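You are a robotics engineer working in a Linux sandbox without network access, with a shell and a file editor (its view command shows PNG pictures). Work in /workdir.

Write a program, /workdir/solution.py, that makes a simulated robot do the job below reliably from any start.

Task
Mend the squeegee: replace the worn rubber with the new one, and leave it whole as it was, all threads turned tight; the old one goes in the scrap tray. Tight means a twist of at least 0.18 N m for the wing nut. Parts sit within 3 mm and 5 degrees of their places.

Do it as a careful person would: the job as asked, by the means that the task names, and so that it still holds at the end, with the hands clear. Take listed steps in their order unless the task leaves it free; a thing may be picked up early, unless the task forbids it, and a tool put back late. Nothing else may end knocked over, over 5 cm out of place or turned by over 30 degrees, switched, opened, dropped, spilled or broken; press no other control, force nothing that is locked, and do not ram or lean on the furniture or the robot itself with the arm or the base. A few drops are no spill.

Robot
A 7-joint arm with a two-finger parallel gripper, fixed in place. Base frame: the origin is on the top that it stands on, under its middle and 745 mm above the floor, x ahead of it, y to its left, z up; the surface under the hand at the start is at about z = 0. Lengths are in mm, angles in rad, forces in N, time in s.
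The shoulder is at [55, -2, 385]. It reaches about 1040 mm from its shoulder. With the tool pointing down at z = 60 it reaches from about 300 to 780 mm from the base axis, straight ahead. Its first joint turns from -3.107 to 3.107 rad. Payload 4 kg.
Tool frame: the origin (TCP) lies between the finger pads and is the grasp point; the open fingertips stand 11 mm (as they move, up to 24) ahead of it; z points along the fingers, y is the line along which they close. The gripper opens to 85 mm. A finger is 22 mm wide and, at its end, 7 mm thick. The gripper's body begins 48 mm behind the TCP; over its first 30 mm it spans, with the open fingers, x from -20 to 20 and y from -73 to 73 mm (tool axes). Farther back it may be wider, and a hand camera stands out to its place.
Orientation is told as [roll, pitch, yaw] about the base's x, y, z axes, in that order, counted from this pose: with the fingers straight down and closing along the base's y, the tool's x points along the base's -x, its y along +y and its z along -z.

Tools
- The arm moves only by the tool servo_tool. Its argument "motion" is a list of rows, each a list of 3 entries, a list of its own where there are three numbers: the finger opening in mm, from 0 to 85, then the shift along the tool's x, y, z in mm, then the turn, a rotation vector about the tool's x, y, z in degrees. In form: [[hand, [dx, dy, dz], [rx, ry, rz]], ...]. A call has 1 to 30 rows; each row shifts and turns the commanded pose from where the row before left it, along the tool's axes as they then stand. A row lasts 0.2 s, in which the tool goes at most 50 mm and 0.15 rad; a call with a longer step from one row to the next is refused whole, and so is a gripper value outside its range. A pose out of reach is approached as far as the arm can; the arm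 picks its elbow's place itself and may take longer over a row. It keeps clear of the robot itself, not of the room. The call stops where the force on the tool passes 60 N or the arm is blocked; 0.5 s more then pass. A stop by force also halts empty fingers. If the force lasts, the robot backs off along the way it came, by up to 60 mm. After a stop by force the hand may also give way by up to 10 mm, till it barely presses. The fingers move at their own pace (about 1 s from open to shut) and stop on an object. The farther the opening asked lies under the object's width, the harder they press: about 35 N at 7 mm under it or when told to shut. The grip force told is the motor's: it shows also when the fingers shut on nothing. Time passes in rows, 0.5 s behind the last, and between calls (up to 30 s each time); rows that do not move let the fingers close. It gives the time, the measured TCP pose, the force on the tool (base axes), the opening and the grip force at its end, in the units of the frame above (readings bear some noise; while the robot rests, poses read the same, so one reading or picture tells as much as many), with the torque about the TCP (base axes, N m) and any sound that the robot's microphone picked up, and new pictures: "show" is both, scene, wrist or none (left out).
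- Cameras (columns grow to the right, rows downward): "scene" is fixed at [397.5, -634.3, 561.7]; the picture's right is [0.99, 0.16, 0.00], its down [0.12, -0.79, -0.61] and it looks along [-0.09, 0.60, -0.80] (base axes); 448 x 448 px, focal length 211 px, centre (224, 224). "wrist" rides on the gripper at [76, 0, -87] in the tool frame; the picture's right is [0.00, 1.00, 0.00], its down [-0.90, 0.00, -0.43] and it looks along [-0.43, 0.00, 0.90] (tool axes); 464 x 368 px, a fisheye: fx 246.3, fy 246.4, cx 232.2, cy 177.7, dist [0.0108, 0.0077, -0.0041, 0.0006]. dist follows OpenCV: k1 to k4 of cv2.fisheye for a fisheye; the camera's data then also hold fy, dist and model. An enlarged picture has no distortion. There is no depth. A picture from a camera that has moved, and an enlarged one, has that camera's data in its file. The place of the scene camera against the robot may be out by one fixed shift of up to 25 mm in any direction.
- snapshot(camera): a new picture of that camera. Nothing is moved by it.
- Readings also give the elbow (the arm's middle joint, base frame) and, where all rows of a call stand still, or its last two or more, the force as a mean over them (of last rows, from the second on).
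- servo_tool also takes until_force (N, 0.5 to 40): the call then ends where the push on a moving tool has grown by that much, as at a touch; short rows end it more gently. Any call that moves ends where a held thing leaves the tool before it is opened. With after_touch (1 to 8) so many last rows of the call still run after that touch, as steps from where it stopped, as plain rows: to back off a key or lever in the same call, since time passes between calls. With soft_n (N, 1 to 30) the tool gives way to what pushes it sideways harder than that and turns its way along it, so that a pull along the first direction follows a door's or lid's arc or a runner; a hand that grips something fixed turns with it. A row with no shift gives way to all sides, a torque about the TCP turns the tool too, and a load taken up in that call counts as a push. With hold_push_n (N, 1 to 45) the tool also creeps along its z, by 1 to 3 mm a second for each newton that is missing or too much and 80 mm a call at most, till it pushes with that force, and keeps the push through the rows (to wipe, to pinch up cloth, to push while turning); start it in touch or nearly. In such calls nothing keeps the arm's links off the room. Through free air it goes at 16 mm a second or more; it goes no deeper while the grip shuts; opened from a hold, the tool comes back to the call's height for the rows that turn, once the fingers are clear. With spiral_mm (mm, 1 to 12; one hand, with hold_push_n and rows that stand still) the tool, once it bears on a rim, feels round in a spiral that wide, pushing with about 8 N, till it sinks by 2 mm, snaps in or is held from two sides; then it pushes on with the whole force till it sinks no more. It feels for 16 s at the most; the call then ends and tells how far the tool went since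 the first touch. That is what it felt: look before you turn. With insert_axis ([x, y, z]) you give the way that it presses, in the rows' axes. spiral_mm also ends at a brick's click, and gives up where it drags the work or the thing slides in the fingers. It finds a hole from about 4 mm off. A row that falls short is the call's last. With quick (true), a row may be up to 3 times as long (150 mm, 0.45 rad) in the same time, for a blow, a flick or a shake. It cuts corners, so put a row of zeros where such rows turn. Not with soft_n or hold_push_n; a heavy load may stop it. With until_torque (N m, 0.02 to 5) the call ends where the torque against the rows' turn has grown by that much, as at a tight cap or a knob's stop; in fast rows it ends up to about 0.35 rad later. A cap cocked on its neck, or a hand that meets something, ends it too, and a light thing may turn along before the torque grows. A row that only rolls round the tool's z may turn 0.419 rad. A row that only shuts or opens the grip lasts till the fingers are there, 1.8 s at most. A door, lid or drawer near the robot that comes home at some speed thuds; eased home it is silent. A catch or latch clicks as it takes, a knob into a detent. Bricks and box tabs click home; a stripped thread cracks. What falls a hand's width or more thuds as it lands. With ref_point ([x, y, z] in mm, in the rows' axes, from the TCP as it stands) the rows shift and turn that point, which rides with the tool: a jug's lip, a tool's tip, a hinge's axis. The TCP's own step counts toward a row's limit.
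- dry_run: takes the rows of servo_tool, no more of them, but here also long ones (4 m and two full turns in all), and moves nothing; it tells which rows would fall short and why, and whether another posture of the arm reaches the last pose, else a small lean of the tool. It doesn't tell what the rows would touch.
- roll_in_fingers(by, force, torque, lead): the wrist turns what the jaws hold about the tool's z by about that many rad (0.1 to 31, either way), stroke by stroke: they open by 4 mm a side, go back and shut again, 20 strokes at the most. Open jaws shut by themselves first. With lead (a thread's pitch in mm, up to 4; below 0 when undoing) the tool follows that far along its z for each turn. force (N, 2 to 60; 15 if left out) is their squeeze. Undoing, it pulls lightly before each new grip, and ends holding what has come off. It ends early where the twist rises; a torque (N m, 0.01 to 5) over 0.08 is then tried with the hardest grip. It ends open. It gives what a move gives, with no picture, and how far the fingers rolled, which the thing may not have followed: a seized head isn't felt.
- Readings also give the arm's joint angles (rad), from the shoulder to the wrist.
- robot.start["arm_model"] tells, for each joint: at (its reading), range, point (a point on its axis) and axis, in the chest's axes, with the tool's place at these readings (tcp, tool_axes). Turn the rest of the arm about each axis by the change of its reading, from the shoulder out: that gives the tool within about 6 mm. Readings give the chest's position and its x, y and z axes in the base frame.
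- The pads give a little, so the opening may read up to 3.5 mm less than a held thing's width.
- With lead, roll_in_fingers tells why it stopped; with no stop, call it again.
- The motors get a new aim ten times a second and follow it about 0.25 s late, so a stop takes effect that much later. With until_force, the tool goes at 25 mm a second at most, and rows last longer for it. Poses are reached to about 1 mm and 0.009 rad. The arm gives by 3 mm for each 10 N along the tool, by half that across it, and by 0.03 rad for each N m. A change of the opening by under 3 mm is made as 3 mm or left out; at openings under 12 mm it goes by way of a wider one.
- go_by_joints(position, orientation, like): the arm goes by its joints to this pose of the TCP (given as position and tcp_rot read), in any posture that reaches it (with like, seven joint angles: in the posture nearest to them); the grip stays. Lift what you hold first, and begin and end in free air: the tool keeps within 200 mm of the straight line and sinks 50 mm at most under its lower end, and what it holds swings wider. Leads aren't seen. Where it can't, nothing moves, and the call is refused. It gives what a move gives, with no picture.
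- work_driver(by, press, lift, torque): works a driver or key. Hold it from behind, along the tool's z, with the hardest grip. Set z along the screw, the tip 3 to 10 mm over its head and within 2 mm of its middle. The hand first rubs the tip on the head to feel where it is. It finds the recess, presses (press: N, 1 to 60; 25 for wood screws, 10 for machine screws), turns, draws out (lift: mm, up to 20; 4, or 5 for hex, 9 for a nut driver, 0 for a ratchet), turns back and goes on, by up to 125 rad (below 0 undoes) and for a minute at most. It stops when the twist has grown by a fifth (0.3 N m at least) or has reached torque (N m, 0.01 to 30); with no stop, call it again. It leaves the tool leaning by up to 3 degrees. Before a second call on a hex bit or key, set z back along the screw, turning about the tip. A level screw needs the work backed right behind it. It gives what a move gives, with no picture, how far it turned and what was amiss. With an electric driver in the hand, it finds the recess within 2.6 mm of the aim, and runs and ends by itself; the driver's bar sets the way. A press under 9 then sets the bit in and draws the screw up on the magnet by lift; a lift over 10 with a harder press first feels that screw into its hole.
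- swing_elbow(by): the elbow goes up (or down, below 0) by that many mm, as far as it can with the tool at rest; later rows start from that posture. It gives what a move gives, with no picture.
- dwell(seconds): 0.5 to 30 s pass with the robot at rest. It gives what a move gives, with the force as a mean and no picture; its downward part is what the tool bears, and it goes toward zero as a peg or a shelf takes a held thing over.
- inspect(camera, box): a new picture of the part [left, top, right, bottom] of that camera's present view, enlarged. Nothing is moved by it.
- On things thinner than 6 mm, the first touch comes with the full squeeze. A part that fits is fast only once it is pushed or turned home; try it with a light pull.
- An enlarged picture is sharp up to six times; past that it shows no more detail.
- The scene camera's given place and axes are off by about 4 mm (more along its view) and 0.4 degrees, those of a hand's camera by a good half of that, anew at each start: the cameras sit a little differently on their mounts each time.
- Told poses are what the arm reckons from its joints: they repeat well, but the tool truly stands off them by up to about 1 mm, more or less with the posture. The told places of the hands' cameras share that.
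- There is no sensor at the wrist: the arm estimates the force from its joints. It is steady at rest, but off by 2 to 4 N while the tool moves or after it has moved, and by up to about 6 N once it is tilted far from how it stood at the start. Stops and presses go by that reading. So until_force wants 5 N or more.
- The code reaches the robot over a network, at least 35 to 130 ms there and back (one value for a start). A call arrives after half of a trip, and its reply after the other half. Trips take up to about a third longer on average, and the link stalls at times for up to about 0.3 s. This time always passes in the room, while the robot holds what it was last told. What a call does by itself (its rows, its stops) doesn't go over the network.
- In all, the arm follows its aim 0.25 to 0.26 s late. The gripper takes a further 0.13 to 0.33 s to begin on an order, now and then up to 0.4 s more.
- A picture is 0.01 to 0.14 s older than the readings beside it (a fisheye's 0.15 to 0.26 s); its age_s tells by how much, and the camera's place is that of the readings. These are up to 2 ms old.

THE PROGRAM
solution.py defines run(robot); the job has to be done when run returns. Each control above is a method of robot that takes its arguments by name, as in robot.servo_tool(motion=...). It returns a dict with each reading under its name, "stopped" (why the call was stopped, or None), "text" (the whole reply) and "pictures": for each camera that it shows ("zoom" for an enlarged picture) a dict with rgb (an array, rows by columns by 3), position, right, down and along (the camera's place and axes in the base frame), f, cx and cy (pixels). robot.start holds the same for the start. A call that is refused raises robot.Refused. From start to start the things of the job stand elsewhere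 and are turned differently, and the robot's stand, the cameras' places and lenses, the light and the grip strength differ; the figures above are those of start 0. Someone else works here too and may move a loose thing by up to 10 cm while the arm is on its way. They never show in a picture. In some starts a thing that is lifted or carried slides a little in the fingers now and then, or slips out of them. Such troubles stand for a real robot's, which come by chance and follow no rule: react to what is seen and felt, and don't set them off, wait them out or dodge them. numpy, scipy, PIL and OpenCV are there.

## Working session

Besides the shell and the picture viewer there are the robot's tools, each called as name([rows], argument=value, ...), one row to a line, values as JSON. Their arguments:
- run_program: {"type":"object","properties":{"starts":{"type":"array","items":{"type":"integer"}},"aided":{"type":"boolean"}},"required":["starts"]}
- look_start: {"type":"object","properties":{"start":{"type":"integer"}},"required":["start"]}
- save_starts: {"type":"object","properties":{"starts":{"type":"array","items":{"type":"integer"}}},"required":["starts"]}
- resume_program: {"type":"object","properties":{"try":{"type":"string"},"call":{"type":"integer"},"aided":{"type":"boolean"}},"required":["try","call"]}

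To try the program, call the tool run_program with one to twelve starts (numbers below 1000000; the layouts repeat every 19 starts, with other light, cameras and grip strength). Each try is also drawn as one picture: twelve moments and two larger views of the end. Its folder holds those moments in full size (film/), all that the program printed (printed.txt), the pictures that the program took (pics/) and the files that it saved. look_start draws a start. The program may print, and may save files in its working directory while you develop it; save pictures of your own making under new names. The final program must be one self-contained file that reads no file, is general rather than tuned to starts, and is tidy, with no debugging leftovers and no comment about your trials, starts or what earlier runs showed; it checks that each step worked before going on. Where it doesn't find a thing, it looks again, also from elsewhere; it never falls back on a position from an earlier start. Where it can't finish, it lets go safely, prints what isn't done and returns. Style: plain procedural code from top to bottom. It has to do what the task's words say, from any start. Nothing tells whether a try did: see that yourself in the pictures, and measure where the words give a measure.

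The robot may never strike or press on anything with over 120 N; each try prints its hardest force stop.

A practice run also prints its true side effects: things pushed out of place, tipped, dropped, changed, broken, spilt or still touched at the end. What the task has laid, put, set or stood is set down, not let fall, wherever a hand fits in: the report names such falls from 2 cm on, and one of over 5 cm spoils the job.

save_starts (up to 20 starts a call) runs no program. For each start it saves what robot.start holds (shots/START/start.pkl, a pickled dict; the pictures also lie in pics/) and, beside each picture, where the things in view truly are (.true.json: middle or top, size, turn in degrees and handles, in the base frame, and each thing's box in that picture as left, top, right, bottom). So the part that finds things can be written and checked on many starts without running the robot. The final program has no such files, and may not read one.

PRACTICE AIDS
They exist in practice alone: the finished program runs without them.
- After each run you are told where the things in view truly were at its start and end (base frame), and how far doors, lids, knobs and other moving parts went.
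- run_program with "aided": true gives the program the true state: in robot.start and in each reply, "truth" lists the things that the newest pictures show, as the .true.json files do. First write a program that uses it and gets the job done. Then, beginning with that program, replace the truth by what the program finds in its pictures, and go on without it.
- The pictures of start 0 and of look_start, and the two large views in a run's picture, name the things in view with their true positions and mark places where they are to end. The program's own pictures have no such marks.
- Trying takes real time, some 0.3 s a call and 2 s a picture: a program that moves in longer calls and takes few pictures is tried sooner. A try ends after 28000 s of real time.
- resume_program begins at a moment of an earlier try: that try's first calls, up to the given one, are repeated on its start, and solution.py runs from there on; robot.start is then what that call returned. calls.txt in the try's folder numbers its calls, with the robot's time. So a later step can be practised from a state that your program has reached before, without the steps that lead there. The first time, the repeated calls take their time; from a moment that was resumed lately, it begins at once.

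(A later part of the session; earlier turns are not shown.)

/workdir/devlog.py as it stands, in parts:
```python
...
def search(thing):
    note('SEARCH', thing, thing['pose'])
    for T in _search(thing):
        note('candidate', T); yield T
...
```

run_program(starts=[114,115,116,117,122,123,132,209,210,211,217,220], aided=true)

```text
start 114: the program ran to its end; ended at 1754 s after 1356 calls; force stops 0; side effects: none; picture: runs/013_start114/film.png
truly, at the start (base frame, mm): new rubber middle [48.0, -285.0, 14.0], turned -118.0 degrees; clamp bar middle [360.0, -235.0, 39.0], turned 0.0 degrees; wing nut middle [285.0, -235.0, 54.0], turned 0.0 degrees; wing nut middle [360.0, -235.0, 54.0], turned 0.0 degrees; wing nut middle [435.0, -235.0, 54.0], turned 0.0 degrees; worn rubber middle [360.0, -246.0, 29.0], turned 0.0 degrees; scrap top [680.0, -235.0, 4.0], turned 0.0 degrees; squeegee handle middle [360.0, -200.0, 34.0], turned 0.0 degrees
truly, at the end (base frame, mm): new rubber middle [48.0, -285.0, 14.0], turned -118.0 degrees; clamp bar middle [360.0, -234.0, 39.0], turned 0.0 degrees; wing nut middle [407.0, -345.0, 5.0], turned -71.0 degrees; wing nut middle [291.0, -292.0, 6.0], turned -68.0 degrees; wing nut middle [435.0, -234.0, 54.0], turned 0.0 degrees; worn rubber middle [360.0, -245.0, 29.0], turned 0.0 degrees; scrap top [680.0, -235.0, 4.0], turned 0.0 degrees; squeegee handle middle [360.0, -199.0, 34.0], turned 0.0 degrees; wooden rest middle [-1.0, -192.0, 8.0], turned 7.0 degrees; leaflet middle [380.0, 82.0, 133.0], turned 8.0 degrees
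Stopped, because dev limit. Not done: take off the wing nuts, take off the clamp bar, put the worn rubber in the tray, fit the new rubber, fit the clamp bar, tighten the first nut, tighten the second nut, tighten the third nut, check the squeegee.

start 115: the program ran to its end; ended at 1831 s after 1352 calls; force stops 0; side effects: none; picture: runs/013_start115/film.png
truly, at the start (base frame, mm): new rubber middle [179.0, 306.0, 21.0], turned 1.0 degrees; clamp bar middle [460.0, 215.0, 39.0], turned 0.0 degrees; wing nut middle [385.0, 215.0, 54.0], turned 0.0 degrees; wing nut middle [460.0, 215.0, 54.0], turned 0.0 degrees; wing nut middle [535.0, 215.0, 54.0], turned 0.0 degrees; worn rubber middle [460.0, 204.0, 29.0], turned 0.0 degrees; scrap top [780.0, 215.0, 4.0], turned 0.0 degrees; wooden rest middle [179.0, 306.0, 8.0], turned 1.0 degrees; squeegee handle middle [460.0, 250.0, 34.0], turned 0.0 degrees; leaflet middle [543.0, 459.0, 133.0], turned -2.0 degrees
truly, at the end (base frame, mm): new rubber middle [179.0, 306.0, 21.0], turned 1.0 degrees; clamp bar middle [460.0, 215.0, 39.0], turned 0.0 degrees; wing nut middle [420.0, 170.0, 9.0], turned 62.0 degrees; wing nut middle [571.0, 109.0, 6.0], turned 80.0 degrees; wing nut middle [549.0, 217.0, 54.0], turned 115.0 degrees; worn rubber middle [461.0, 204.0, 29.0], turned 0.0 degrees; scrap top [780.0, 215.0, 4.0], turned 0.0 degrees; squeegee handle middle [460.0, 250.0, 34.0], turned 0.0 degrees; leaflet middle [543.0, 459.0, 133.0], turned -2.0 degrees; scrap tray middle [780.0, 215.0, 13.0], turned 0.0 degrees; wooden rest middle [179.0, 306.0, 8.0], turned 1.0 degrees
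Stopped, because dev limit. Not done: take off the wing nuts, take off the clamp bar, put the worn rubber in the tray, fit the new rubber, fit the clamp bar, tighten the first nut, tighten the second nut, tighten the third nut, check the squeegee.

start 116: the program ran to its end; ended at 1754 s after 1337 calls; force stops 1, the hardest at 69 N; side effects: none; picture: runs/013_start116/film.png
truly, at the start (base frame, mm): new rubber middle [200.0, 301.0, 14.0], turned 91.0 degrees; clamp bar middle [360.0, 215.0, 39.0], turned 0.0 degrees; wing nut middle [285.0, 215.0, 54.0], turned 0.0 degrees; wing nut middle [360.0, 215.0, 54.0], turned 0.0 degrees; wing nut middle [435.0, 215.0, 54.0], turned 0.0 degrees; worn rubber middle [360.0, 204.0, 29.0], turned 0.0 degrees; scrap top [680.0, 215.0, 4.0], turned 0.0 degrees
truly, at the end (base frame, mm): new rubber middle [200.0, 301.0, 14.0], turned 91.0 degrees; clamp bar middle [360.0, 215.0, 39.0], turned 0.0 degrees; wing nut middle [347.0, 166.0, 6.0], turned -20.0 degrees; wing nut middle [393.0, 159.0, 9.0], turned 44.0 degrees; wing nut middle [435.0, 215.0, 54.0], turned 70.0 degrees; worn rubber middle [360.0, 204.0, 29.0], turned 0.0 degrees; scrap top [680.0, 215.0, 4.0], turned 0.0 degrees; squeegee handle middle [360.0, 250.0, 34.0], turned 0.0 degrees; leaflet middle [481.0, 485.0, 133.0], turned 6.0 degrees; wooden rest middle [40.0, 194.0, 8.0], turned 0.0 degrees; scrap tray middle [680.0, 215.0, 13.0], turned 0.0 degrees
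Stopped, because dev limit. Not done: take off the wing nuts, take off the clamp bar, put the worn rubber in the tray, fit the new rubber, fit the clamp bar, tighten the first nut, tighten the second nut, tighten the third nut, check the squeegee.

start 117: the program ran to its end; ended at 1754 s after 1340 calls; force stops 0; side effects: none; picture: runs/013_start117/film.png
truly, at the start (base frame, mm): new rubber middle [318.0, -381.0, 5.0], turned -173.0 degrees; clamp bar middle [460.0, -135.0, 39.0], turned 0.0 degrees; wing nut middle [385.0, -135.0, 54.0], turned 0.0 degrees; wing nut middle [460.0, -135.0, 54.0], turned 0.0 degrees; wing nut middle [535.0, -135.0, 54.0], turned 0.0 degrees; worn rubber middle [460.0, -146.0, 29.0], turned 0.0 degrees; scrap top [780.0, -135.0, 4.0], turned 0.0 degrees; leaflet middle [379.0, 186.0, 133.0], turned -3.0 degrees; squeegee handle middle [460.0, -100.0, 34.0], turned 0.0 degrees
truly, at the end (base frame, mm): new rubber middle [318.0, -381.0, 5.0], turned -173.0 degrees; clamp bar middle [460.0, -134.0, 39.0], turned 0.0 degrees; wing nut middle [515.0, -276.0, 6.0], turned 69.0 degrees; wing nut middle [473.0, -182.0, 6.0], turned -143.0 degrees; wing nut middle [535.0, -134.0, 54.0], turned 0.0 degrees; worn rubber middle [460.0, -145.0, 29.0], turned 0.0 degrees; scrap top [780.0, -135.0, 4.0], turned 0.0 degrees; wooden rest middle [306.0, -265.0, 8.0], turned -31.0 degrees; squeegee handle middle [460.0, -99.0, 34.0], turned 0.0 degrees
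Stopped, because dev limit. Not done: take off the wing nuts, take off the clamp bar, put the worn rubber in the tray, fit the new rubber, fit the clamp bar, tighten the first nut, tighten the second nut, tighten the third nut, check the squeegee.

start 122: the program ran to its end; ended at 1754 s after 1393 calls; force stops 0; side effects: none; picture: runs/013_start122/film.png
truly, at the start (base frame, mm): new rubber middle [828.0, 259.0, 21.0], turned -160.0 degrees; clamp bar middle [490.0, 235.0, 39.0], turned -180.0 degrees; wing nut middle [565.0, 235.0, 54.0], turned -180.0 degrees; wing nut middle [490.0, 235.0, 54.0], turned -180.0 degrees; wing nut middle [415.0, 235.0, 54.0], turned -180.0 degrees; worn rubber middle [490.0, 246.0, 29.0], turned -180.0 degrees; scrap top [170.0, 235.0, 4.0], turned 180.0 degrees; squeegee handle middle [490.0, 200.0, 34.0], turned -180.0 degrees; scrap tray middle [170.0, 235.0, 13.0], turned 180.0 degrees
truly, at the end (base frame, mm): new rubber middle [828.0, 259.0, 21.0], turned -160.0 degrees; clamp bar middle [489.0, 234.0, 39.0], turned 180.0 degrees; wing nut middle [466.0, 328.0, 6.0], turned 3.0 degrees; wing nut middle [468.0, 269.0, 6.0], turned -168.0 degrees; wing nut middle [414.0, 234.0, 54.0], turned -180.0 degrees; worn rubber middle [489.0, 245.0, 29.0], turned 180.0 degrees; scrap top [170.0, 235.0, 4.0], turned 180.0 degrees; squeegee handle middle [489.0, 199.0, 34.0], turned -180.0 degrees; scrap tray middle [170.0, 235.0, 13.0], turned 180.0 degrees; wooden rest middle [828.0, 259.0, 8.0], turned -160.0 degrees
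Stopped, because dev limit. Not done: take off the wing nuts, take off the clamp bar, put the worn rubber in the tray, fit the new rubber, fit the clamp bar, tighten the first nut, tighten the second nut, tighten the third nut, check the squeegee.

start 123: the program ran to its end; ended at 1754 s after 1297 calls; force stops 0; side effects: none; picture: runs/013_start123/film.png
truly, at the start (base frame, mm): new rubber middle [187.0, -309.0, 21.0], turned -10.0 degrees; clamp bar middle [410.0, -185.0, 39.0], turned 0.0 degrees; wing nut middle [335.0, -185.0, 54.0], turned 0.0 degrees; wing nut middle [410.0, -185.0, 54.0], turned 0.0 degrees; wing nut middle [485.0, -185.0, 54.0], turned 0.0 degrees; worn rubber middle [410.0, -196.0, 29.0], turned 0.0 degrees; scrap top [730.0, -185.0, 4.0], turned 0.0 degrees; squeegee handle middle [410.0, -150.0, 34.0], turned 0.0 degrees; leaflet middle [447.0, 101.0, 133.0], turned 4.0 degrees; scrap tray middle [730.0, -185.0, 13.0], turned 0.0 degrees
truly, at the end (base frame, mm): new rubber middle [187.0, -309.0, 21.0], turned -10.0 degrees; clamp bar middle [409.0, -184.0, 39.0], turned 0.0 degrees; wing nut middle [392.0, -161.0, 33.0], turned 173.0 degrees; wing nut middle [471.0, -291.0, 6.0], turned 97.0 degrees; wing nut middle [432.0, -219.0, 9.0], turned -152.0 degrees; worn rubber middle [409.0, -195.0, 29.0], turned 0.0 degrees; scrap top [730.0, -185.0, 4.0], turned 0.0 degrees; squeegee handle middle [409.0, -149.0, 34.0], turned 0.0 degrees; leaflet middle [447.0, 101.0, 133.0], turned 4.0 degrees; scrap tray middle [730.0, -185.0, 13.0], turned 0.0 degrees; wooden rest middle [187.0, -309.0, 8.0], turned -10.0 degrees
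Stopped, because dev limit. Not done: take off the wing nuts, take off the clamp bar, put the worn rubber in the tray, fit the new rubber, fit the clamp bar, tighten the first nut, tighten the second nut, tighten the third nut, check the squeegee.

start 132: the program ran to its end; ended at 1754 s after 1322 calls; force stops 0; side effects: none; picture: runs/013_start132/film.png
truly, at the start (base frame, mm): new rubber middle [223.0, -245.0, 7.0], turned -133.0 degrees; clamp bar middle [456.0, 124.0, 39.0], turned 45.0 degrees; wing nut middle [403.0, 71.0, 54.0], turned 45.0 degrees; wing nut middle [456.0, 124.0, 54.0], turned 45.0 degrees; wing nut middle [509.0, 177.0, 54.0], turned 45.0 degrees; worn rubber middle [464.0, 116.0, 29.0], turned 45.0 degrees; scrap top [682.0, 350.0, 4.0], turned 45.0 degrees; leaflet middle [325.0, 374.0, 133.0], turned 44.0 degrees; squeegee handle middle [431.0, 149.0, 34.0], turned 45.0 degrees; scrap tray middle [682.0, 350.0, 13.0], turned 45.0 degrees
truly, at the end (base frame, mm): new rubber middle [223.0, -245.0, 7.0], turned -133.0 degrees; clamp bar middle [456.0, 123.0, 39.0], turned 45.0 degrees; wing nut middle [466.0, 72.0, 9.0], turned -86.0 degrees; wing nut middle [604.0, 143.0, 6.0], turned -75.0 degrees; wing nut middle [509.0, 176.0, 54.0], turned 45.0 degrees; worn rubber middle [464.0, 115.0, 29.0], turned 45.0 degrees; scrap top [682.0, 350.0, 4.0], turned 45.0 degrees; scrap tray middle [682.0, 350.0, 13.0], turned 45.0 degrees; squeegee handle middle [431.0, 148.0, 34.0], turned 45.0 degrees; leaflet middle [325.0, 374.0, 133.0], turned 44.0 degrees
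Stopped, because dev limit. Not done: take off the wing nuts, take off the clamp bar, put the worn rubber in the tray, fit the new rubber, fit the clamp bar, tighten the first nut, tighten the second nut, tighten the third nut, check the squeegee.

start 209: the program ran to its end; ended at 1322 s after 824 calls; force stops 0; side effects: none; picture: runs/013_start209/film.png
truly, at the start (base frame, mm): new rubber middle [48.0, -285.0, 14.0], turned -118.0 degrees; clamp bar middle [360.0, -235.0, 39.0], turned 0.0 degrees; wing nut middle [285.0, -235.0, 54.0], turned 0.0 degrees; wing nut middle [360.0, -235.0, 54.0], turned 0.0 degrees; wing nut middle [435.0, -235.0, 54.0], turned 0.0 degrees; worn rubber middle [360.0, -246.0, 29.0], turned 0.0 degrees; scrap top [680.0, -235.0, 4.0], turned 0.0 degrees; squeegee handle middle [360.0, -200.0, 34.0], turned 0.0 degrees; wooden rest middle [-1.0, -192.0, 8.0], turned 7.0 degrees
truly, at the end (base frame, mm): new rubber middle [48.0, -285.0, 14.0], turned -118.0 degrees; clamp bar middle [457.0, -409.0, 6.0], turned 0.0 degrees; wing nut middle [405.0, -357.0, 9.0], turned 17.0 degrees; wing nut middle [455.0, -357.0, 9.0], turned -18.0 degrees; wing nut middle [515.0, -340.0, 9.0], turned 30.0 degrees; worn rubber middle [393.0, -262.0, 22.0], turned 0.0 degrees; scrap top [681.0, -234.0, 4.0], turned 0.0 degrees; squeegee handle middle [359.0, -200.0, 34.0], turned 0.0 degrees; leaflet middle [380.0, 82.0, 133.0], turned 8.0 degrees; scrap tray middle [681.0, -234.0, 13.0], turned 0.0 degrees
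The squeegee is mended.

start 210: the program ran to its end; ended at 925 s after 525 calls; force stops 0; side effects: none; picture: runs/013_start210/film.png
truly, at the start (base frame, mm): new rubber middle [179.0, 306.0, 21.0], turned 1.0 degrees; clamp bar middle [460.0, 215.0, 39.0], turned 0.0 degrees; wing nut middle [385.0, 215.0, 54.0], turned 0.0 degrees; wing nut middle [460.0, 215.0, 54.0], turned 0.0 degrees; wing nut middle [535.0, 215.0, 54.0], turned 0.0 degrees; worn rubber middle [460.0, 204.0, 29.0], turned 0.0 degrees; scrap top [780.0, 215.0, 4.0], turned 0.0 degrees; squeegee handle middle [460.0, 250.0, 34.0], turned 0.0 degrees; wooden rest middle [179.0, 306.0, 8.0], turned 1.0 degrees; leaflet middle [543.0, 459.0, 133.0], turned -2.0 degrees
truly, at the end (base frame, mm): new rubber middle [179.0, 306.0, 21.0], turned 1.0 degrees; clamp bar middle [556.0, 40.0, 6.0], turned 0.0 degrees; wing nut middle [504.0, 110.0, 9.0], turned 89.0 degrees; wing nut middle [558.0, 109.0, 9.0], turned 90.0 degrees; wing nut middle [615.0, 109.0, 9.0], turned 90.0 degrees; worn rubber middle [505.0, 208.0, 49.0], turned 0.0 degrees; scrap top [780.0, 215.0, 4.0], turned 0.0 degrees; wooden rest middle [179.0, 306.0, 8.0], turned 1.0 degrees
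The squeegee is mended.

start 211: the program ran to its end; ended at 1169 s after 718 calls; force stops 0; side effects: none; picture: runs/013_start211/film.png
truly, at the start (base frame, mm): new rubber middle [200.0, 301.0, 14.0], turned 91.0 degrees; clamp bar middle [360.0, 215.0, 39.0], turned 0.0 degrees; wing nut middle [285.0, 215.0, 54.0], turned 0.0 degrees; wing nut middle [360.0, 215.0, 54.0], turned 0.0 degrees; worn rubber middle [360.0, 204.0, 29.0], turned 0.0 degrees; scrap top [680.0, 215.0, 4.0], turned 0.0 degrees; leaflet middle [481.0, 485.0, 133.0], turned 6.0 degrees; squeegee handle middle [360.0, 250.0, 34.0], turned 0.0 degrees; wooden rest middle [40.0, 194.0, 8.0], turned 0.0 degrees
truly, at the end (base frame, mm): new rubber middle [200.0, 301.0, 14.0], turned 91.0 degrees; clamp bar middle [386.0, 84.0, 12.0], turned -2.0 degrees; wing nut middle [406.0, 60.0, 9.0], turned 87.0 degrees; wing nut middle [458.0, 58.0, 9.0], turned 87.0 degrees; wing nut middle [517.0, 110.0, 9.0], turned 90.0 degrees; worn rubber middle [361.0, 204.0, 29.0], turned 0.0 degrees; scrap top [680.0, 215.0, 4.0], turned 0.0 degrees; squeegee handle middle [360.0, 250.0, 34.0], turned 0.0 degrees; scrap tray middle [680.0, 215.0, 13.0], turned 0.0 degrees; wooden rest middle [40.0, 194.0, 8.0], turned 0.0 degrees; leaflet middle [481.0, 485.0, 133.0], turned 6.0 degrees
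The squeegee is mended.

start 217: the program ran to its end; ended at 1134 s after 650 calls; force stops 0; side effects: none; picture: runs/013_start217/film.png
truly, at the start (base frame, mm): new rubber middle [828.0, 259.0, 21.0], turned -160.0 degrees; clamp bar middle [490.0, 235.0, 39.0], turned 180.0 degrees; wing nut middle [565.0, 235.0, 54.0], turned 180.0 degrees; wing nut middle [490.0, 235.0, 54.0], turned 180.0 degrees; wing nut middle [415.0, 235.0, 54.0], turned 180.0 degrees; worn rubber middle [490.0, 246.0, 29.0], turned 180.0 degrees; scrap top [170.0, 235.0, 4.0], turned 180.0 degrees; leaflet middle [538.0, -99.0, 133.0], turned -176.0 degrees; squeegee handle middle [490.0, 199.0, 34.0], turned 180.0 degrees
truly, at the end (base frame, mm): new rubber middle [828.0, 259.0, 21.0], turned -160.0 degrees; clamp bar middle [394.0, 409.0, 6.0], turned -179.0 degrees; wing nut middle [441.0, 347.0, 9.0], turned -24.0 degrees; wing nut middle [394.0, 348.0, 9.0], turned -20.0 degrees; wing nut middle [335.0, 339.0, 9.0], turned -60.0 degrees; worn rubber middle [400.0, 258.0, 32.0], turned -175.0 degrees; scrap top [164.0, 233.0, 4.0], turned 179.0 degrees; scrap tray middle [164.0, 233.0, 13.0], turned 179.0 degrees
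The squeegee is mended.

start 220: the program ran to its end; ended at 1428 s after 939 calls; force stops 0; side effects: none; picture: runs/013_start220/film.png
truly, at the start (base frame, mm): new rubber middle [386.0, 207.0, 5.0], turned 76.0 degrees; clamp bar middle [285.0, 360.0, 39.0], turned 90.0 degrees; wing nut middle [285.0, 285.0, 54.0], turned 90.0 degrees; wing nut middle [285.0, 360.0, 54.0], turned 90.0 degrees; wing nut middle [285.0, 435.0, 54.0], turned 90.0 degrees; worn rubber middle [296.0, 360.0, 29.0], turned 90.0 degrees; scrap top [285.0, 680.0, 4.0], turned 90.0 degrees; squeegee handle middle [249.0, 360.0, 34.0], turned 90.0 degrees; leaflet middle [-7.0, 455.0, 133.0], turned 70.0 degrees; scrap tray middle [285.0, 680.0, 13.0], turned 90.0 degrees
truly, at the end (base frame, mm): new rubber middle [331.0, 336.0, 5.0], turned 90.0 degrees; clamp bar middle [379.0, 392.0, 6.0], turned 99.0 degrees; wing nut middle [456.0, 397.0, 9.0], turned 151.0 degrees; wing nut middle [390.0, 459.0, 9.0], turned 110.0 degrees; wing nut middle [389.0, 516.0, 9.0], turned 120.0 degrees; worn rubber middle [282.0, 680.0, 9.0], turned 89.0 degrees; scrap top [282.0, 680.0, 4.0], turned 89.0 degrees; squeegee handle middle [249.0, 360.0, 34.0], turned 90.0 degrees; wooden rest middle [314.0, 52.0, 8.0], turned 98.0 degrees; leaflet middle [-7.0, 455.0, 133.0], turned 70.0 degrees; scrap tray middle [282.0, 680.0, 13.0], turned 89.0 degrees
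The squeegee is mended.
```

```bash
cd /workdir && cat > tr.py <<'E'
import re,glob,sys
for f in sorted(glob.glob('runs/%s_start*/notes.txt'%sys.argv[1])):
    print('==',f.split('/')[1]); cur=None
    for l in open(f):
        if 'FORCED' in l:
            if cur: print(' '.join(cur))
            cur=[l.split()[0],re.sub(r'.*DROP (a wing|the clamp|the) ','',l.strip()).replace(' rubber','')]
        elif cur:
            if ' study ' in l and 'tray' not in l:
                m=re.search(r'= \((\S+) <(\S+) (\S+) (\S+) y(\S+) t(\S+)>\)(.*)',l); q=float(m[1])
                e=re.search(r'err \[(.*?)\]',l); err=max(abs(float(x)) for x in e[1].split(',')) if e else -1
                if q>0.5 and (not cur[-1].startswith('[') or not cur[-1].startswith('[%.0f,%.0f'%(float(m[2]),float(m[3])))): cur.append('[%.0f,%.0f,%.0f y%.0f t%.0f%s]'%(*[float(m[i]) for i in (2,3,4,5,6)],' WRONG' if err>3.5 else ''))
            elif 'SEARCH' in l: cur.append('S')
            elif '> rake' in l: cur.append('rake')
            elif ' take ' in l: cur.append('take' if '= True' in l else 'MISS')
            elif 'LOST' in l: cur.append('lost')
            elif 'untangle' in l: cur.append('U')
            elif 'TRY' in l:
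                cur.append(l[l.index('TRY')+4:].strip())
                s=' '.join(cur); 
                if len(sys.argv)<3 or 'FAILED' in s or int(cur[-1].split()[-1])>int(sys.argv[2]): print(s[:520])
                else: print(cur[0],cur[-1],end='; ')
                cur=None
    if cur: print(' '.join(cur)[:520],'...')
E
python3 tr.py 013 100
```

```text
== 013_start114
139 nut <56.6 -42.4 59.1 y164.2 t0.6> lost [56,-47,0 y-10 t0] rake S [55,-56,10 y0 t114] take S [37,-112,10 y-149 t115] take S [113,-103,10 y100 t115] [112,-104,10 y100 t115] take S [50,-105,7 y99 t98] [50,-106,8 y99 t98] [50,-105,8 y99 t98] [50,-106,8 y99 t98] [50,-105,7 y99 t98] FAILED a wing nut can't be set aside
485 nut <22.5 -22.9 59.2 y-74.2 t0.5> lost S [50,-105,7 y99 t98] [-37,-96,8 y53 t97] [-37,-97,8 y53 t100] [-37,-96,6 y53 t99] [-37,-97,8 y53 t96] take [117,-107,0 y93 t0] ok 313
775 ok 39; 819 ok 46; 869 ok 73; 934 nut <54.4 -44.6 64.5 y14.9 t0.5> lost S [67,-48,7 y62 t98] rake [65,-55,8 y62 t99] rake [64,-64,8 y60 t99] rake [62,-71,10 y65 t115] take [124,-110,0 y94 t0] ok 157
1074 ok 41; 1118 ok 43; 1168 nut <-39.1 -50.3 59.2 y-82.0 t0.4> lost S [-51,-48,8 y-70 t97] rake [-52,-51,8 y-70 t96] rake [-56,-49,8 y-70 t97] [-57,-49,7 y-70 t97] [-56,-49,9 y-69 t97] rake [-57,-53,9 y-67 t96] [-57,-52,8 y-67 t97] rake [-59,-53,8 y-67 t97] rake [-61,-54,8 y-67 t97] ...
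== 013_start115
129 nut <-41.6 -48.3 63.8 y68.1 t0.1> lost S [0,0,45 y-180 t0] U U FAILED a wing nut can't be found
1022 ok 40; 1066 nut <40.5 -45.1 58.4 y144.9 t0.4> lost S [29,-55,8 y-20 t96] rake [29,-58,9 y-21 t114] take S [101,-106,7 y80 t97] [101,-105,7 y80 t97] [100,-106,6 y80 t97] [101,-106,7 y80 t98] FAILED a wing nut can't be set aside
== 013_start116
132 ok 37; 176 ok 43; 226 ok 78; 290 ok 43; 340 nut <1.0 -40.7 59.5 y137.5 t0.3> lost S [-18,-51,10 y-6 t115] rake [-16,-49,8 y-6 t100] [-17,-49,8 y-6 t98] [-16,-49,9 y-6 t98] rake [-19,-51,9 y-5 t115] [-18,-51,10 y-5 t115] take [48,-120,0 y-30 t0] ok 154
466 nut <7.8 -35.5 64.9 y115.4 t0.2> lost S [-0,-0,45 y-180 t0] [74,-0,45 y0 t0] U FAILED a wing nut can't be found
1202 nut <37.4 -23.0 64.3 y124.4 t0.6> lost S [-12,-41,9 y-20 t115] rake S [-9,-40,9 y-20 t100] [-10,-40,8 y-20 t99] ...
== 013_start117
129 nut <41.3 -46.2 59.2 y167.8 t0.5> lost [41,-44,0 y-12 t0] rake S [41,-50,8 y-3 t97] rake [44,-63,10 y-5 t114] [44,-64,10 y-5 t114] take S [46,-138,8 y69 t99] FAILED a wing nut can't be set aside
420 ok 37; 464 ok 85; 534 ok 69; 607 ok 42; 651 ok 98; 740 nut <-7.3 -41.4 58.8 y-65.7 t0.4> lost S [46,-138,8 y69 t99] [11,-38,9 y37 t95] rake S [46,-138,9 y69 t100] [75,1,45 y180 t0] ...
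== 013_start122
131 nut <52.4 -43.5 59.7 y75.0 t0.4> lost S [34,-39,8 y-40 t99] rake S [75,-0,45 y0 t0] [-0,0,45 y-180 t0] FAILED a wing nut can't be found
1169 ok 38; 1213 ok 40; 1257 nut <36.6 -16.3 58.9 y139.2 t0.6> lost S [21,-30,9 y14 t102] rake [21,-29,8 y15 t98] [21,-30,9 y14 t101] rake [21,-29,8 y14 t98] [22,-29,7 y14 t99] [21,-29,9 y14 t97] rake S ...
== 013_start123
134 ok 41; 178 ok 35; 222 ok 97; 307 nut <-12.8 3.3 64.7 y66.9 t0.4> lost [-1,0,45 y180 t0] S [-17,24,24 y173 t0] [-17,23,24 y-7 t0] [-17,24,24 y173 t0] [-17,23,25 y-7 t0] [-17,24,24 y173 t0] [-17,23,24 y173 t0] FAILED a wing nut can't be set aside
560 ok 74; 639 nut <0.9 -38.8 59.7 y141.3 t0.4> lost S [-19,-42,10 y-4 t114] rake [-20,-42,9 y-4 t114] take S [106,-106,9 y78 t114] take S [51,-106,6 y98 t98] [51,-107,7 y98 t98] FAILED a wing nut can't be set aside
956 ok 48; 1012 ok 44; 1062 nut <4.2 -39.0 65.0 y-153.1 t0.4> lost S [51,-107,6 y98 t98] [-17,24,25 y-7 t0] [-18,24,24 y173 t0] ...
== 013_start132
137 nut <-36.0 -49.6 65.5 y-115.4 t0.4> lost S [-0,-0,45 y-180 t0] FAILED a wing nut can't be found
789 ok 45; 839 ok 39; 883 nut <54.5 -31.9 65.3 y-28.5 t0.5> lost S [38,-44,-0 y-60 t0] rake S [28,-54,8 y10 t96] [27,-54,7 y10 t96] rake S [26,-57,10 y11 t114] take S [106,-105,7 y82 t98] take [39,-102,-0 y-98 t0] ok 232
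1070 ok 43; 1120 nut <38.1 -33.6 58.8 y179.7 t0.1> lost S [42,-39,0 y175 t0] rake S [40,-97,9 y-5 t114] [40,-98,10 y-5 t114] take S [116,-105,11 y88 t115] take S [63,-103,7 y84 t98] take S [126,-96,7 y-120 t98] [127,-95,6 y-120 t98] ...
== 013_start209
303 ok 36; 345 ok 31; 381 ok 30; 417 ok 40; 462 ok 60; 525 worn <38.1 6.8 58.9 y-6.3 t0.3> lost S [33,-17,27 y-0 t47] rake [33,-16,28 y-0 t48] rake [33,-16,27 y-0 t48] rake [33,-17,28 y-0 t48] [33,-16,28 y-0 t48] rake [33,-16,27 y-0 t48] [33,-17,28 y-0 t48] rake [33,-16,28 y-0 t48] rake [33,-17,27 y-0 t48] rake [33,-16,27 y-0 t48] [33,-17,27 y-0 t48] rake [33,-16,27 y-0 t48] FAILED the worn rubber doesn't get into the tray
== 013_start210
294 ok 40; 339 ok 30; 375 ok 40; 420 ok 40; 465 worn <55.5 6.7 58.4 y-0.2 t0.1> lost S FAILED the worn rubber can't be found
== 013_start211
298 ok 37; 340 ok 72; 407 bar <21.8 -40.2 59.3 y0.6 t0.2> lost S [-137,89,14 y91 t89 WRONG] [89,-642,48 y-90 t91 WRONG] rake [141,-643,33 y90 t86 WRONG] [151,-655,44 y87 t106 WRONG] rake [72,-609,9 y-90 t90 WRONG] [33,-629,21 y-90 t95 WRONG] rake [53,-593,-16 y90 t93 WRONG] [65,-665,-22 y90 t92 WRONG] rake [68,-729,-49 y-90 t89 WRONG] [59,-730,-47 y90 t89 WRONG] rake S [43,-64,11 y-176 t87 WRONG] [26,-66,12 y4 t90 WRONG] rake [44,-91,11 y2 t88 WRONG] [26,-92,12 y2 t87 WRONG] rake [25,-115,12 y-2 t88] [25,-114,12 y-2 t87] rake [94,-125,5
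== 013_start217
299 ok 32; 377 ok 37; 419 ok 42; 464 worn <130.0 7.3 59.5 y7.0 t0.2> lost S [130,12,39 y13 t13] take [-89,-172,7 y0 t4] take [328,14,4 y-1 t0] ok 139
574 worn <76.0 2.6 58.8 y9.9 t0.1> lost S FAILED the worn rubber can't be found
== 013_start220
445 ok 33; 490 ok 40; 535 ok 47; 586 ok 30; 622 ok 48; 676 ok 67; 745 new <-28.4 -2.9 59.1 y0.3 t0.1> lost [-25,-26,20 y-0 t33] rake [-26,-26,19 y-0 t32] [-25,-26,19 y-0 t32] rake [-25,-26,19 y0 t32] [-26,-26,19 y0 t32] rake [-25,-26,19 y0 t32] [-25,-27,19 y0 t32] rake [-25,-26,19 y0 t32] [-25,-27,19 y0 t32] rake [-25,-27,19 y0 t32] rake [-25,-27,19 y0 t32] [-24,-27,19 y-0 t32] rake [-24,-34,0 y-0 t0] rake [-24,-35,0 y-0 t0] FAILED the new rubber doesn't go onto the studs
```

```bash
cd /workdir && for r in 011 012 013; do for d in runs/${r}_start*; do n=$(grep -c "take .* = True" $d/notes.txt); s=$(grep -B1 "left the tool" $d/notes.txt | grep -v "^--" | awk '/left the tool/{printf " [%s after %s]", $1, prev} {prev=$3" "$4" "$5" "$6}' ); echo "$d takes $n $s"; done; done | cut -c1-220; grep -h "check_hold" runs/01[123]_start*/notes.txt | python3 -c "
import sys,re,numpy as np
v=np.array([eval(re.search(r'(\[.*?\])',l)[1]) for l in sys.stdin]); print(len(v)); print(np.round(v[(np.abs(v[:,:3]).max(1)>2.5)|(np.abs(v[:,3:]).max(1)>3)],1))"
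```

```text
runs/011_start0 takes 10 
runs/011_start1 takes 12 
runs/011_start10 takes 10 
runs/011_start11 takes 12  [645 after stroke [282.52, 435.08, 81.2]]
runs/011_start17 takes 11 
runs/011_start18 takes 10 
runs/011_start2 takes 11  [370 after study the new rubber] [402 after check_hold the new rubber]
runs/011_start3 takes 12 
runs/011_start4 takes 12 
runs/011_start5 takes 10 
runs/011_start6 takes 10 
runs/011_start8 takes 22  [571 after take a wing nut] [838 after take a wing nut]
runs/012_start19 takes 18  [384 after take the worn rubber] [416 after take the worn rubber] [454 after check_hold the worn rubber] [555 after take the clamp bar]
runs/012_start20 takes 10 
runs/012_start21 takes 2  [145 after > stand_nut a wing]
runs/012_start22 takes 16  [543 after take the clamp bar]
runs/012_start25 takes 13 
runs/012_start26 takes 13 
runs/012_start27 takes 2  [296 after study a wing nut]
runs/012_start28 takes 5 
runs/012_start31 takes 15 
runs/012_start33 takes 12 
runs/012_start34 takes 15 
runs/012_start37 takes 12 
runs/013_start114 takes 21 
runs/013_start115 takes 8 
runs/013_start116 takes 14 
runs/013_start117 takes 15 
runs/013_start122 takes 8 
runs/013_start123 takes 20 
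runs/013_start132 takes 16 
runs/013_start209 takes 11 
runs/013_start210 takes 11 
runs/013_start211 takes 7 
runs/013_start217 takes 12 
runs/013_start220 takes 18  [121 after > stand_nut a wing] [210 after lifted way 15.0 15] [469 after take the clamp bar] [676 after take the worn rubber]
99
[[ 0.8  0.5 -3.3  1.   0.3 -0.2]
 [-0.  -0.2 -5.9  0.6 -2.4  0. ]
 [-1.1 -0.2 -4.   0.2 -0.5 -0.2]
 [ 0.  -1.  -4.   0.5  0.4 -0.3]
 [-0.4 -0.4  0.6  3.2  0.2 -0.2]]
```

```bash
cd /workdir && ls && wc -l p1.py p2.py p3.py devlog.py && cat p1.py
```

```text
__pycache__
aided.py
dev.py
devlog.py
ev.py
ev.sh
geo.py
hist.py
lib0.py
mk.sh
mont.py
motion.py
nt.sh
old
p1.py
p2.py
p3.py
pics
pk.py
runs
shots
show.py
solution.py
start0
t1.py
t10.py
t11.py
t12.py
t13.py
t14.py
t15.py
t16.py
t17.py
t2.py
t3.py
t4.py
t5.py
t6.py
t7.py
t8.py
t9.py
tmp
tr.py
trial.py
x1.py
  193 p1.py
  384 p2.py
  716 p3.py
  106 devlog.py
 1399 total
"""Mends the squeegee: takes off the wing nuts, the clamp bar and the worn rubber, and builds it up with the new rubber."""
import contextlib
import itertools
import math

import cv2
import numpy as np
from scipy.optimize import least_squares
from scipy.spatial import ConvexHull
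from scipy.spatial.transform import Rotation

UP = np.array([0.0, 0.0, 1.0])
FINGERS_DOWN = np.diag([-1.0, 1.0, -1.0])
STILL = [0.0, 0.0, 0.0]
arm = {}


def first(items):
    return items[0]


def wrap(angle):
    return (angle + math.pi) % (2 * math.pi) - math.pi


def rot(vector):
    return Rotation.from_rotvec(vector).as_matrix()


def rotvec(R):
    return Rotation.from_matrix(R).as_rotvec()


def pose(p, R):
    T = np.eye(4)
    T[:3, :3], T[:3, 3] = R, p
    return T


def shift(x, y, z):
    return pose([x, y, z], np.eye(3))


def turn(x, y, z):
    return pose(STILL, rot([x, y, z]))


def twist(x):
    return pose(x[:3], rot(x[3:]))


def untwist(T):
    return np.r_[T[:3, 3], rotvec(T[:3, :3])]


def flat(p, yaw):
    return pose(p, rot(yaw * UP))


def upright(p, yaw):
    """Tool pose with the fingers straight down."""
    return pose(p, rot(yaw * UP) @ FINGERS_DOWN)


def raised(T, dz):
    return shift(0, 0, dz) @ T


def apply(T, points):
    return np.asarray(points, float) @ T[:3, :3].T + T[:3, 3]


def yaw_of(T):
    return math.atan2(T[1, 0], T[0, 0])


def tilt_of(T):
    return math.acos(np.clip(T[2, 2], -1, 1))


def near(A, B, distance, angle):
    return np.linalg.norm(A[:3, 3] - B[:3, 3]) < distance and np.linalg.norm(rotvec(A[:3, :3].T @ B[:3, :3])) < angle


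def here():
    reply = arm["reply"]
    return pose(reply["position"], Rotation.from_euler("xyz", reply["tcp_rot"]).as_matrix() @ FINGERS_DOWN)


def tip_length(opening):
    """How far the fingertips stand ahead of the TCP."""
    return float(np.interp(opening, [0, 24, 35, 50, 60, 72, 85], [24.0, 24.0, 23.0, 20.9, 18.9, 15.5, 10.8]))


def lean_and_yaw(T):
    axis = np.cross(-UP, T[:3, 2])
    lean = axis / max(np.linalg.norm(axis), 1e-9) * math.acos(np.clip(-T[2, 2], -1, 1))
    return lean, yaw_of(rot(-lean) @ T[:3, :3] @ FINGERS_DOWN)


def wrist_centre(T):
    return T[:3, 3] - arm["hand_length"] * T[:3, 2] - arm["shoulder"]


def bearing(T):
    return math.atan2(*wrist_centre(T)[1::-1])


def wrist_roll(T):
    """About the angle that the last joint has at this pose."""
    return wrap(lean_and_yaw(T)[1] - bearing(T) - math.pi)


def facing(p, roll):
    """Tool pose with the fingers straight down and the last joint at about that angle."""
    return upright(p, bearing(upright(p, 0)) + math.pi + roll)


def present_roll():
    joint = arm["reply"]["joint angles"][6]
    return joint + wrap(wrist_roll(here()) - joint)


def begin(robot):
    start = robot.start
    model = start["arm_model"]
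    arm.update(robot=robot, reply=start, hand=min(start["grip_width"], 85.0), load=None)
    arm["shoulder"] = np.array([*model["point"][0][:2], model["point"][1][2]]) + start["chest position"]
    arm["hand_length"] = float(np.linalg.norm(np.subtract(model["point"][5], model["tcp"])))


def run_rows(rows, **options):
    """Runs any number of rows; gives the reason of a stop, or None."""
    for i in range(0, len(rows), 30):
        arm["reply"] = arm["robot"].servo_tool(motion=rows[i:i + 30], show="none", **options)
        arm["hand"] = rows[i:i + 30][-1][0]
        if arm["reply"]["stopped"]:
            return arm["reply"]["stopped"]
    return None


def rows_through(poses, hand):
    """Rows count from the measured pose, which takes out the arm's present error."""
    rows, last = [], here()
    for T in poses:
        step = np.linalg.inv(last) @ T
        along, about = np.round(step[:3, 3], 1), np.round(np.degrees(rotvec(step[:3, :3])), 1)
        rows.append([float(hand), along.tolist(), about.tolist()])
        last = last @ pose(along, rot(np.radians(about)))
    return rows


def line(A, B, step):
    about = rotvec(A[:3, :3].T @ B[:3, :3])
    n = max(1, math.ceil(max(np.linalg.norm(B[:3, 3] - A[:3, 3]) / step, np.linalg.norm(about) / 0.14)))
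    return [pose(A[:3, 3] + (B[:3, 3] - A[:3, 3]) * k / n, A[:3, :3] @ rot(about * k / n)) for k in range(1, n + 1)]


def move(T, step=30.0, **options):
    return run_rows(rows_through(line(here(), T, step), arm["hand"]), **options)


def grip(hand):
    run_rows([[float(hand), STILL, STILL]])
    return arm["reply"]["grip_width"]


def roll_rows(angle, rise, hand, pace=0.4):
    """Rows that turn the hand about its own axis, counter-clockwise from above, and draw it back by rise."""
    n = max(1, math.ceil(abs(angle) / pace))
    turns = np.diff(np.round(np.linspace(0, -math.degrees(angle), n + 1), 1))
    shifts = np.diff(np.round(np.linspace(0, -rise, n + 1), 1))
    return [[float(hand), [0.0, 0.0, round(float(s), 1)], [0.0, 0.0, round(float(t), 1)]] for s, t in zip(shifts, turns)]


def route(A, B, step, bulge):
    """Poses from A to B that go round the arm's base, wider by bulge, and keep the last joint within its range."""
    (lean_a, yaw_a), (lean_b, _) = lean_and_yaw(A), lean_and_yaw(B)
    roll_a, roll_b = present_roll(), wrist_roll(B)
    if abs(roll_b) > 2.95 and abs(roll_b - roll_a) > math.pi:
        roll_b -= math.copysign(2 * math.pi, roll_b)
    spin = wrap(bearing(B) - bearing(A)) + roll_b - roll_a
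    a, b, centre = A[:3, 3], B[:3, 3], arm["shoulder"][:2]
    n = max(1, math.ceil(max((1.2 * np.linalg.norm(b - a) + 2 * bulge) / step, (abs(spin) + np.linalg.norm(lean_b - lean_a)) / 0.135)))
    nearest = min(300.0, np.linalg.norm(a[:2] - centre), np.linalg.norm(b[:2] - centre))
    poses = []
    for part in np.arange(1, n + 1) / n:
        p = a + (b - a) * part
        radius = max(np.linalg.norm(p[:2] - centre), 1.0)
        p[:2] = centre + (p[:2] - centre) * (max(radius, nearest) + bulge * min(1.0, 4 * part, 4 * (1 - part))) / radius
        goal = pose(p, rot(lean_a + (lean_b - lean_a) * part) @ upright(STILL, yaw_a + spin * part)[:3, :3])
        poses += line(poses[-1] if poses else A, goal, 1.1 * step)
    return poses
```

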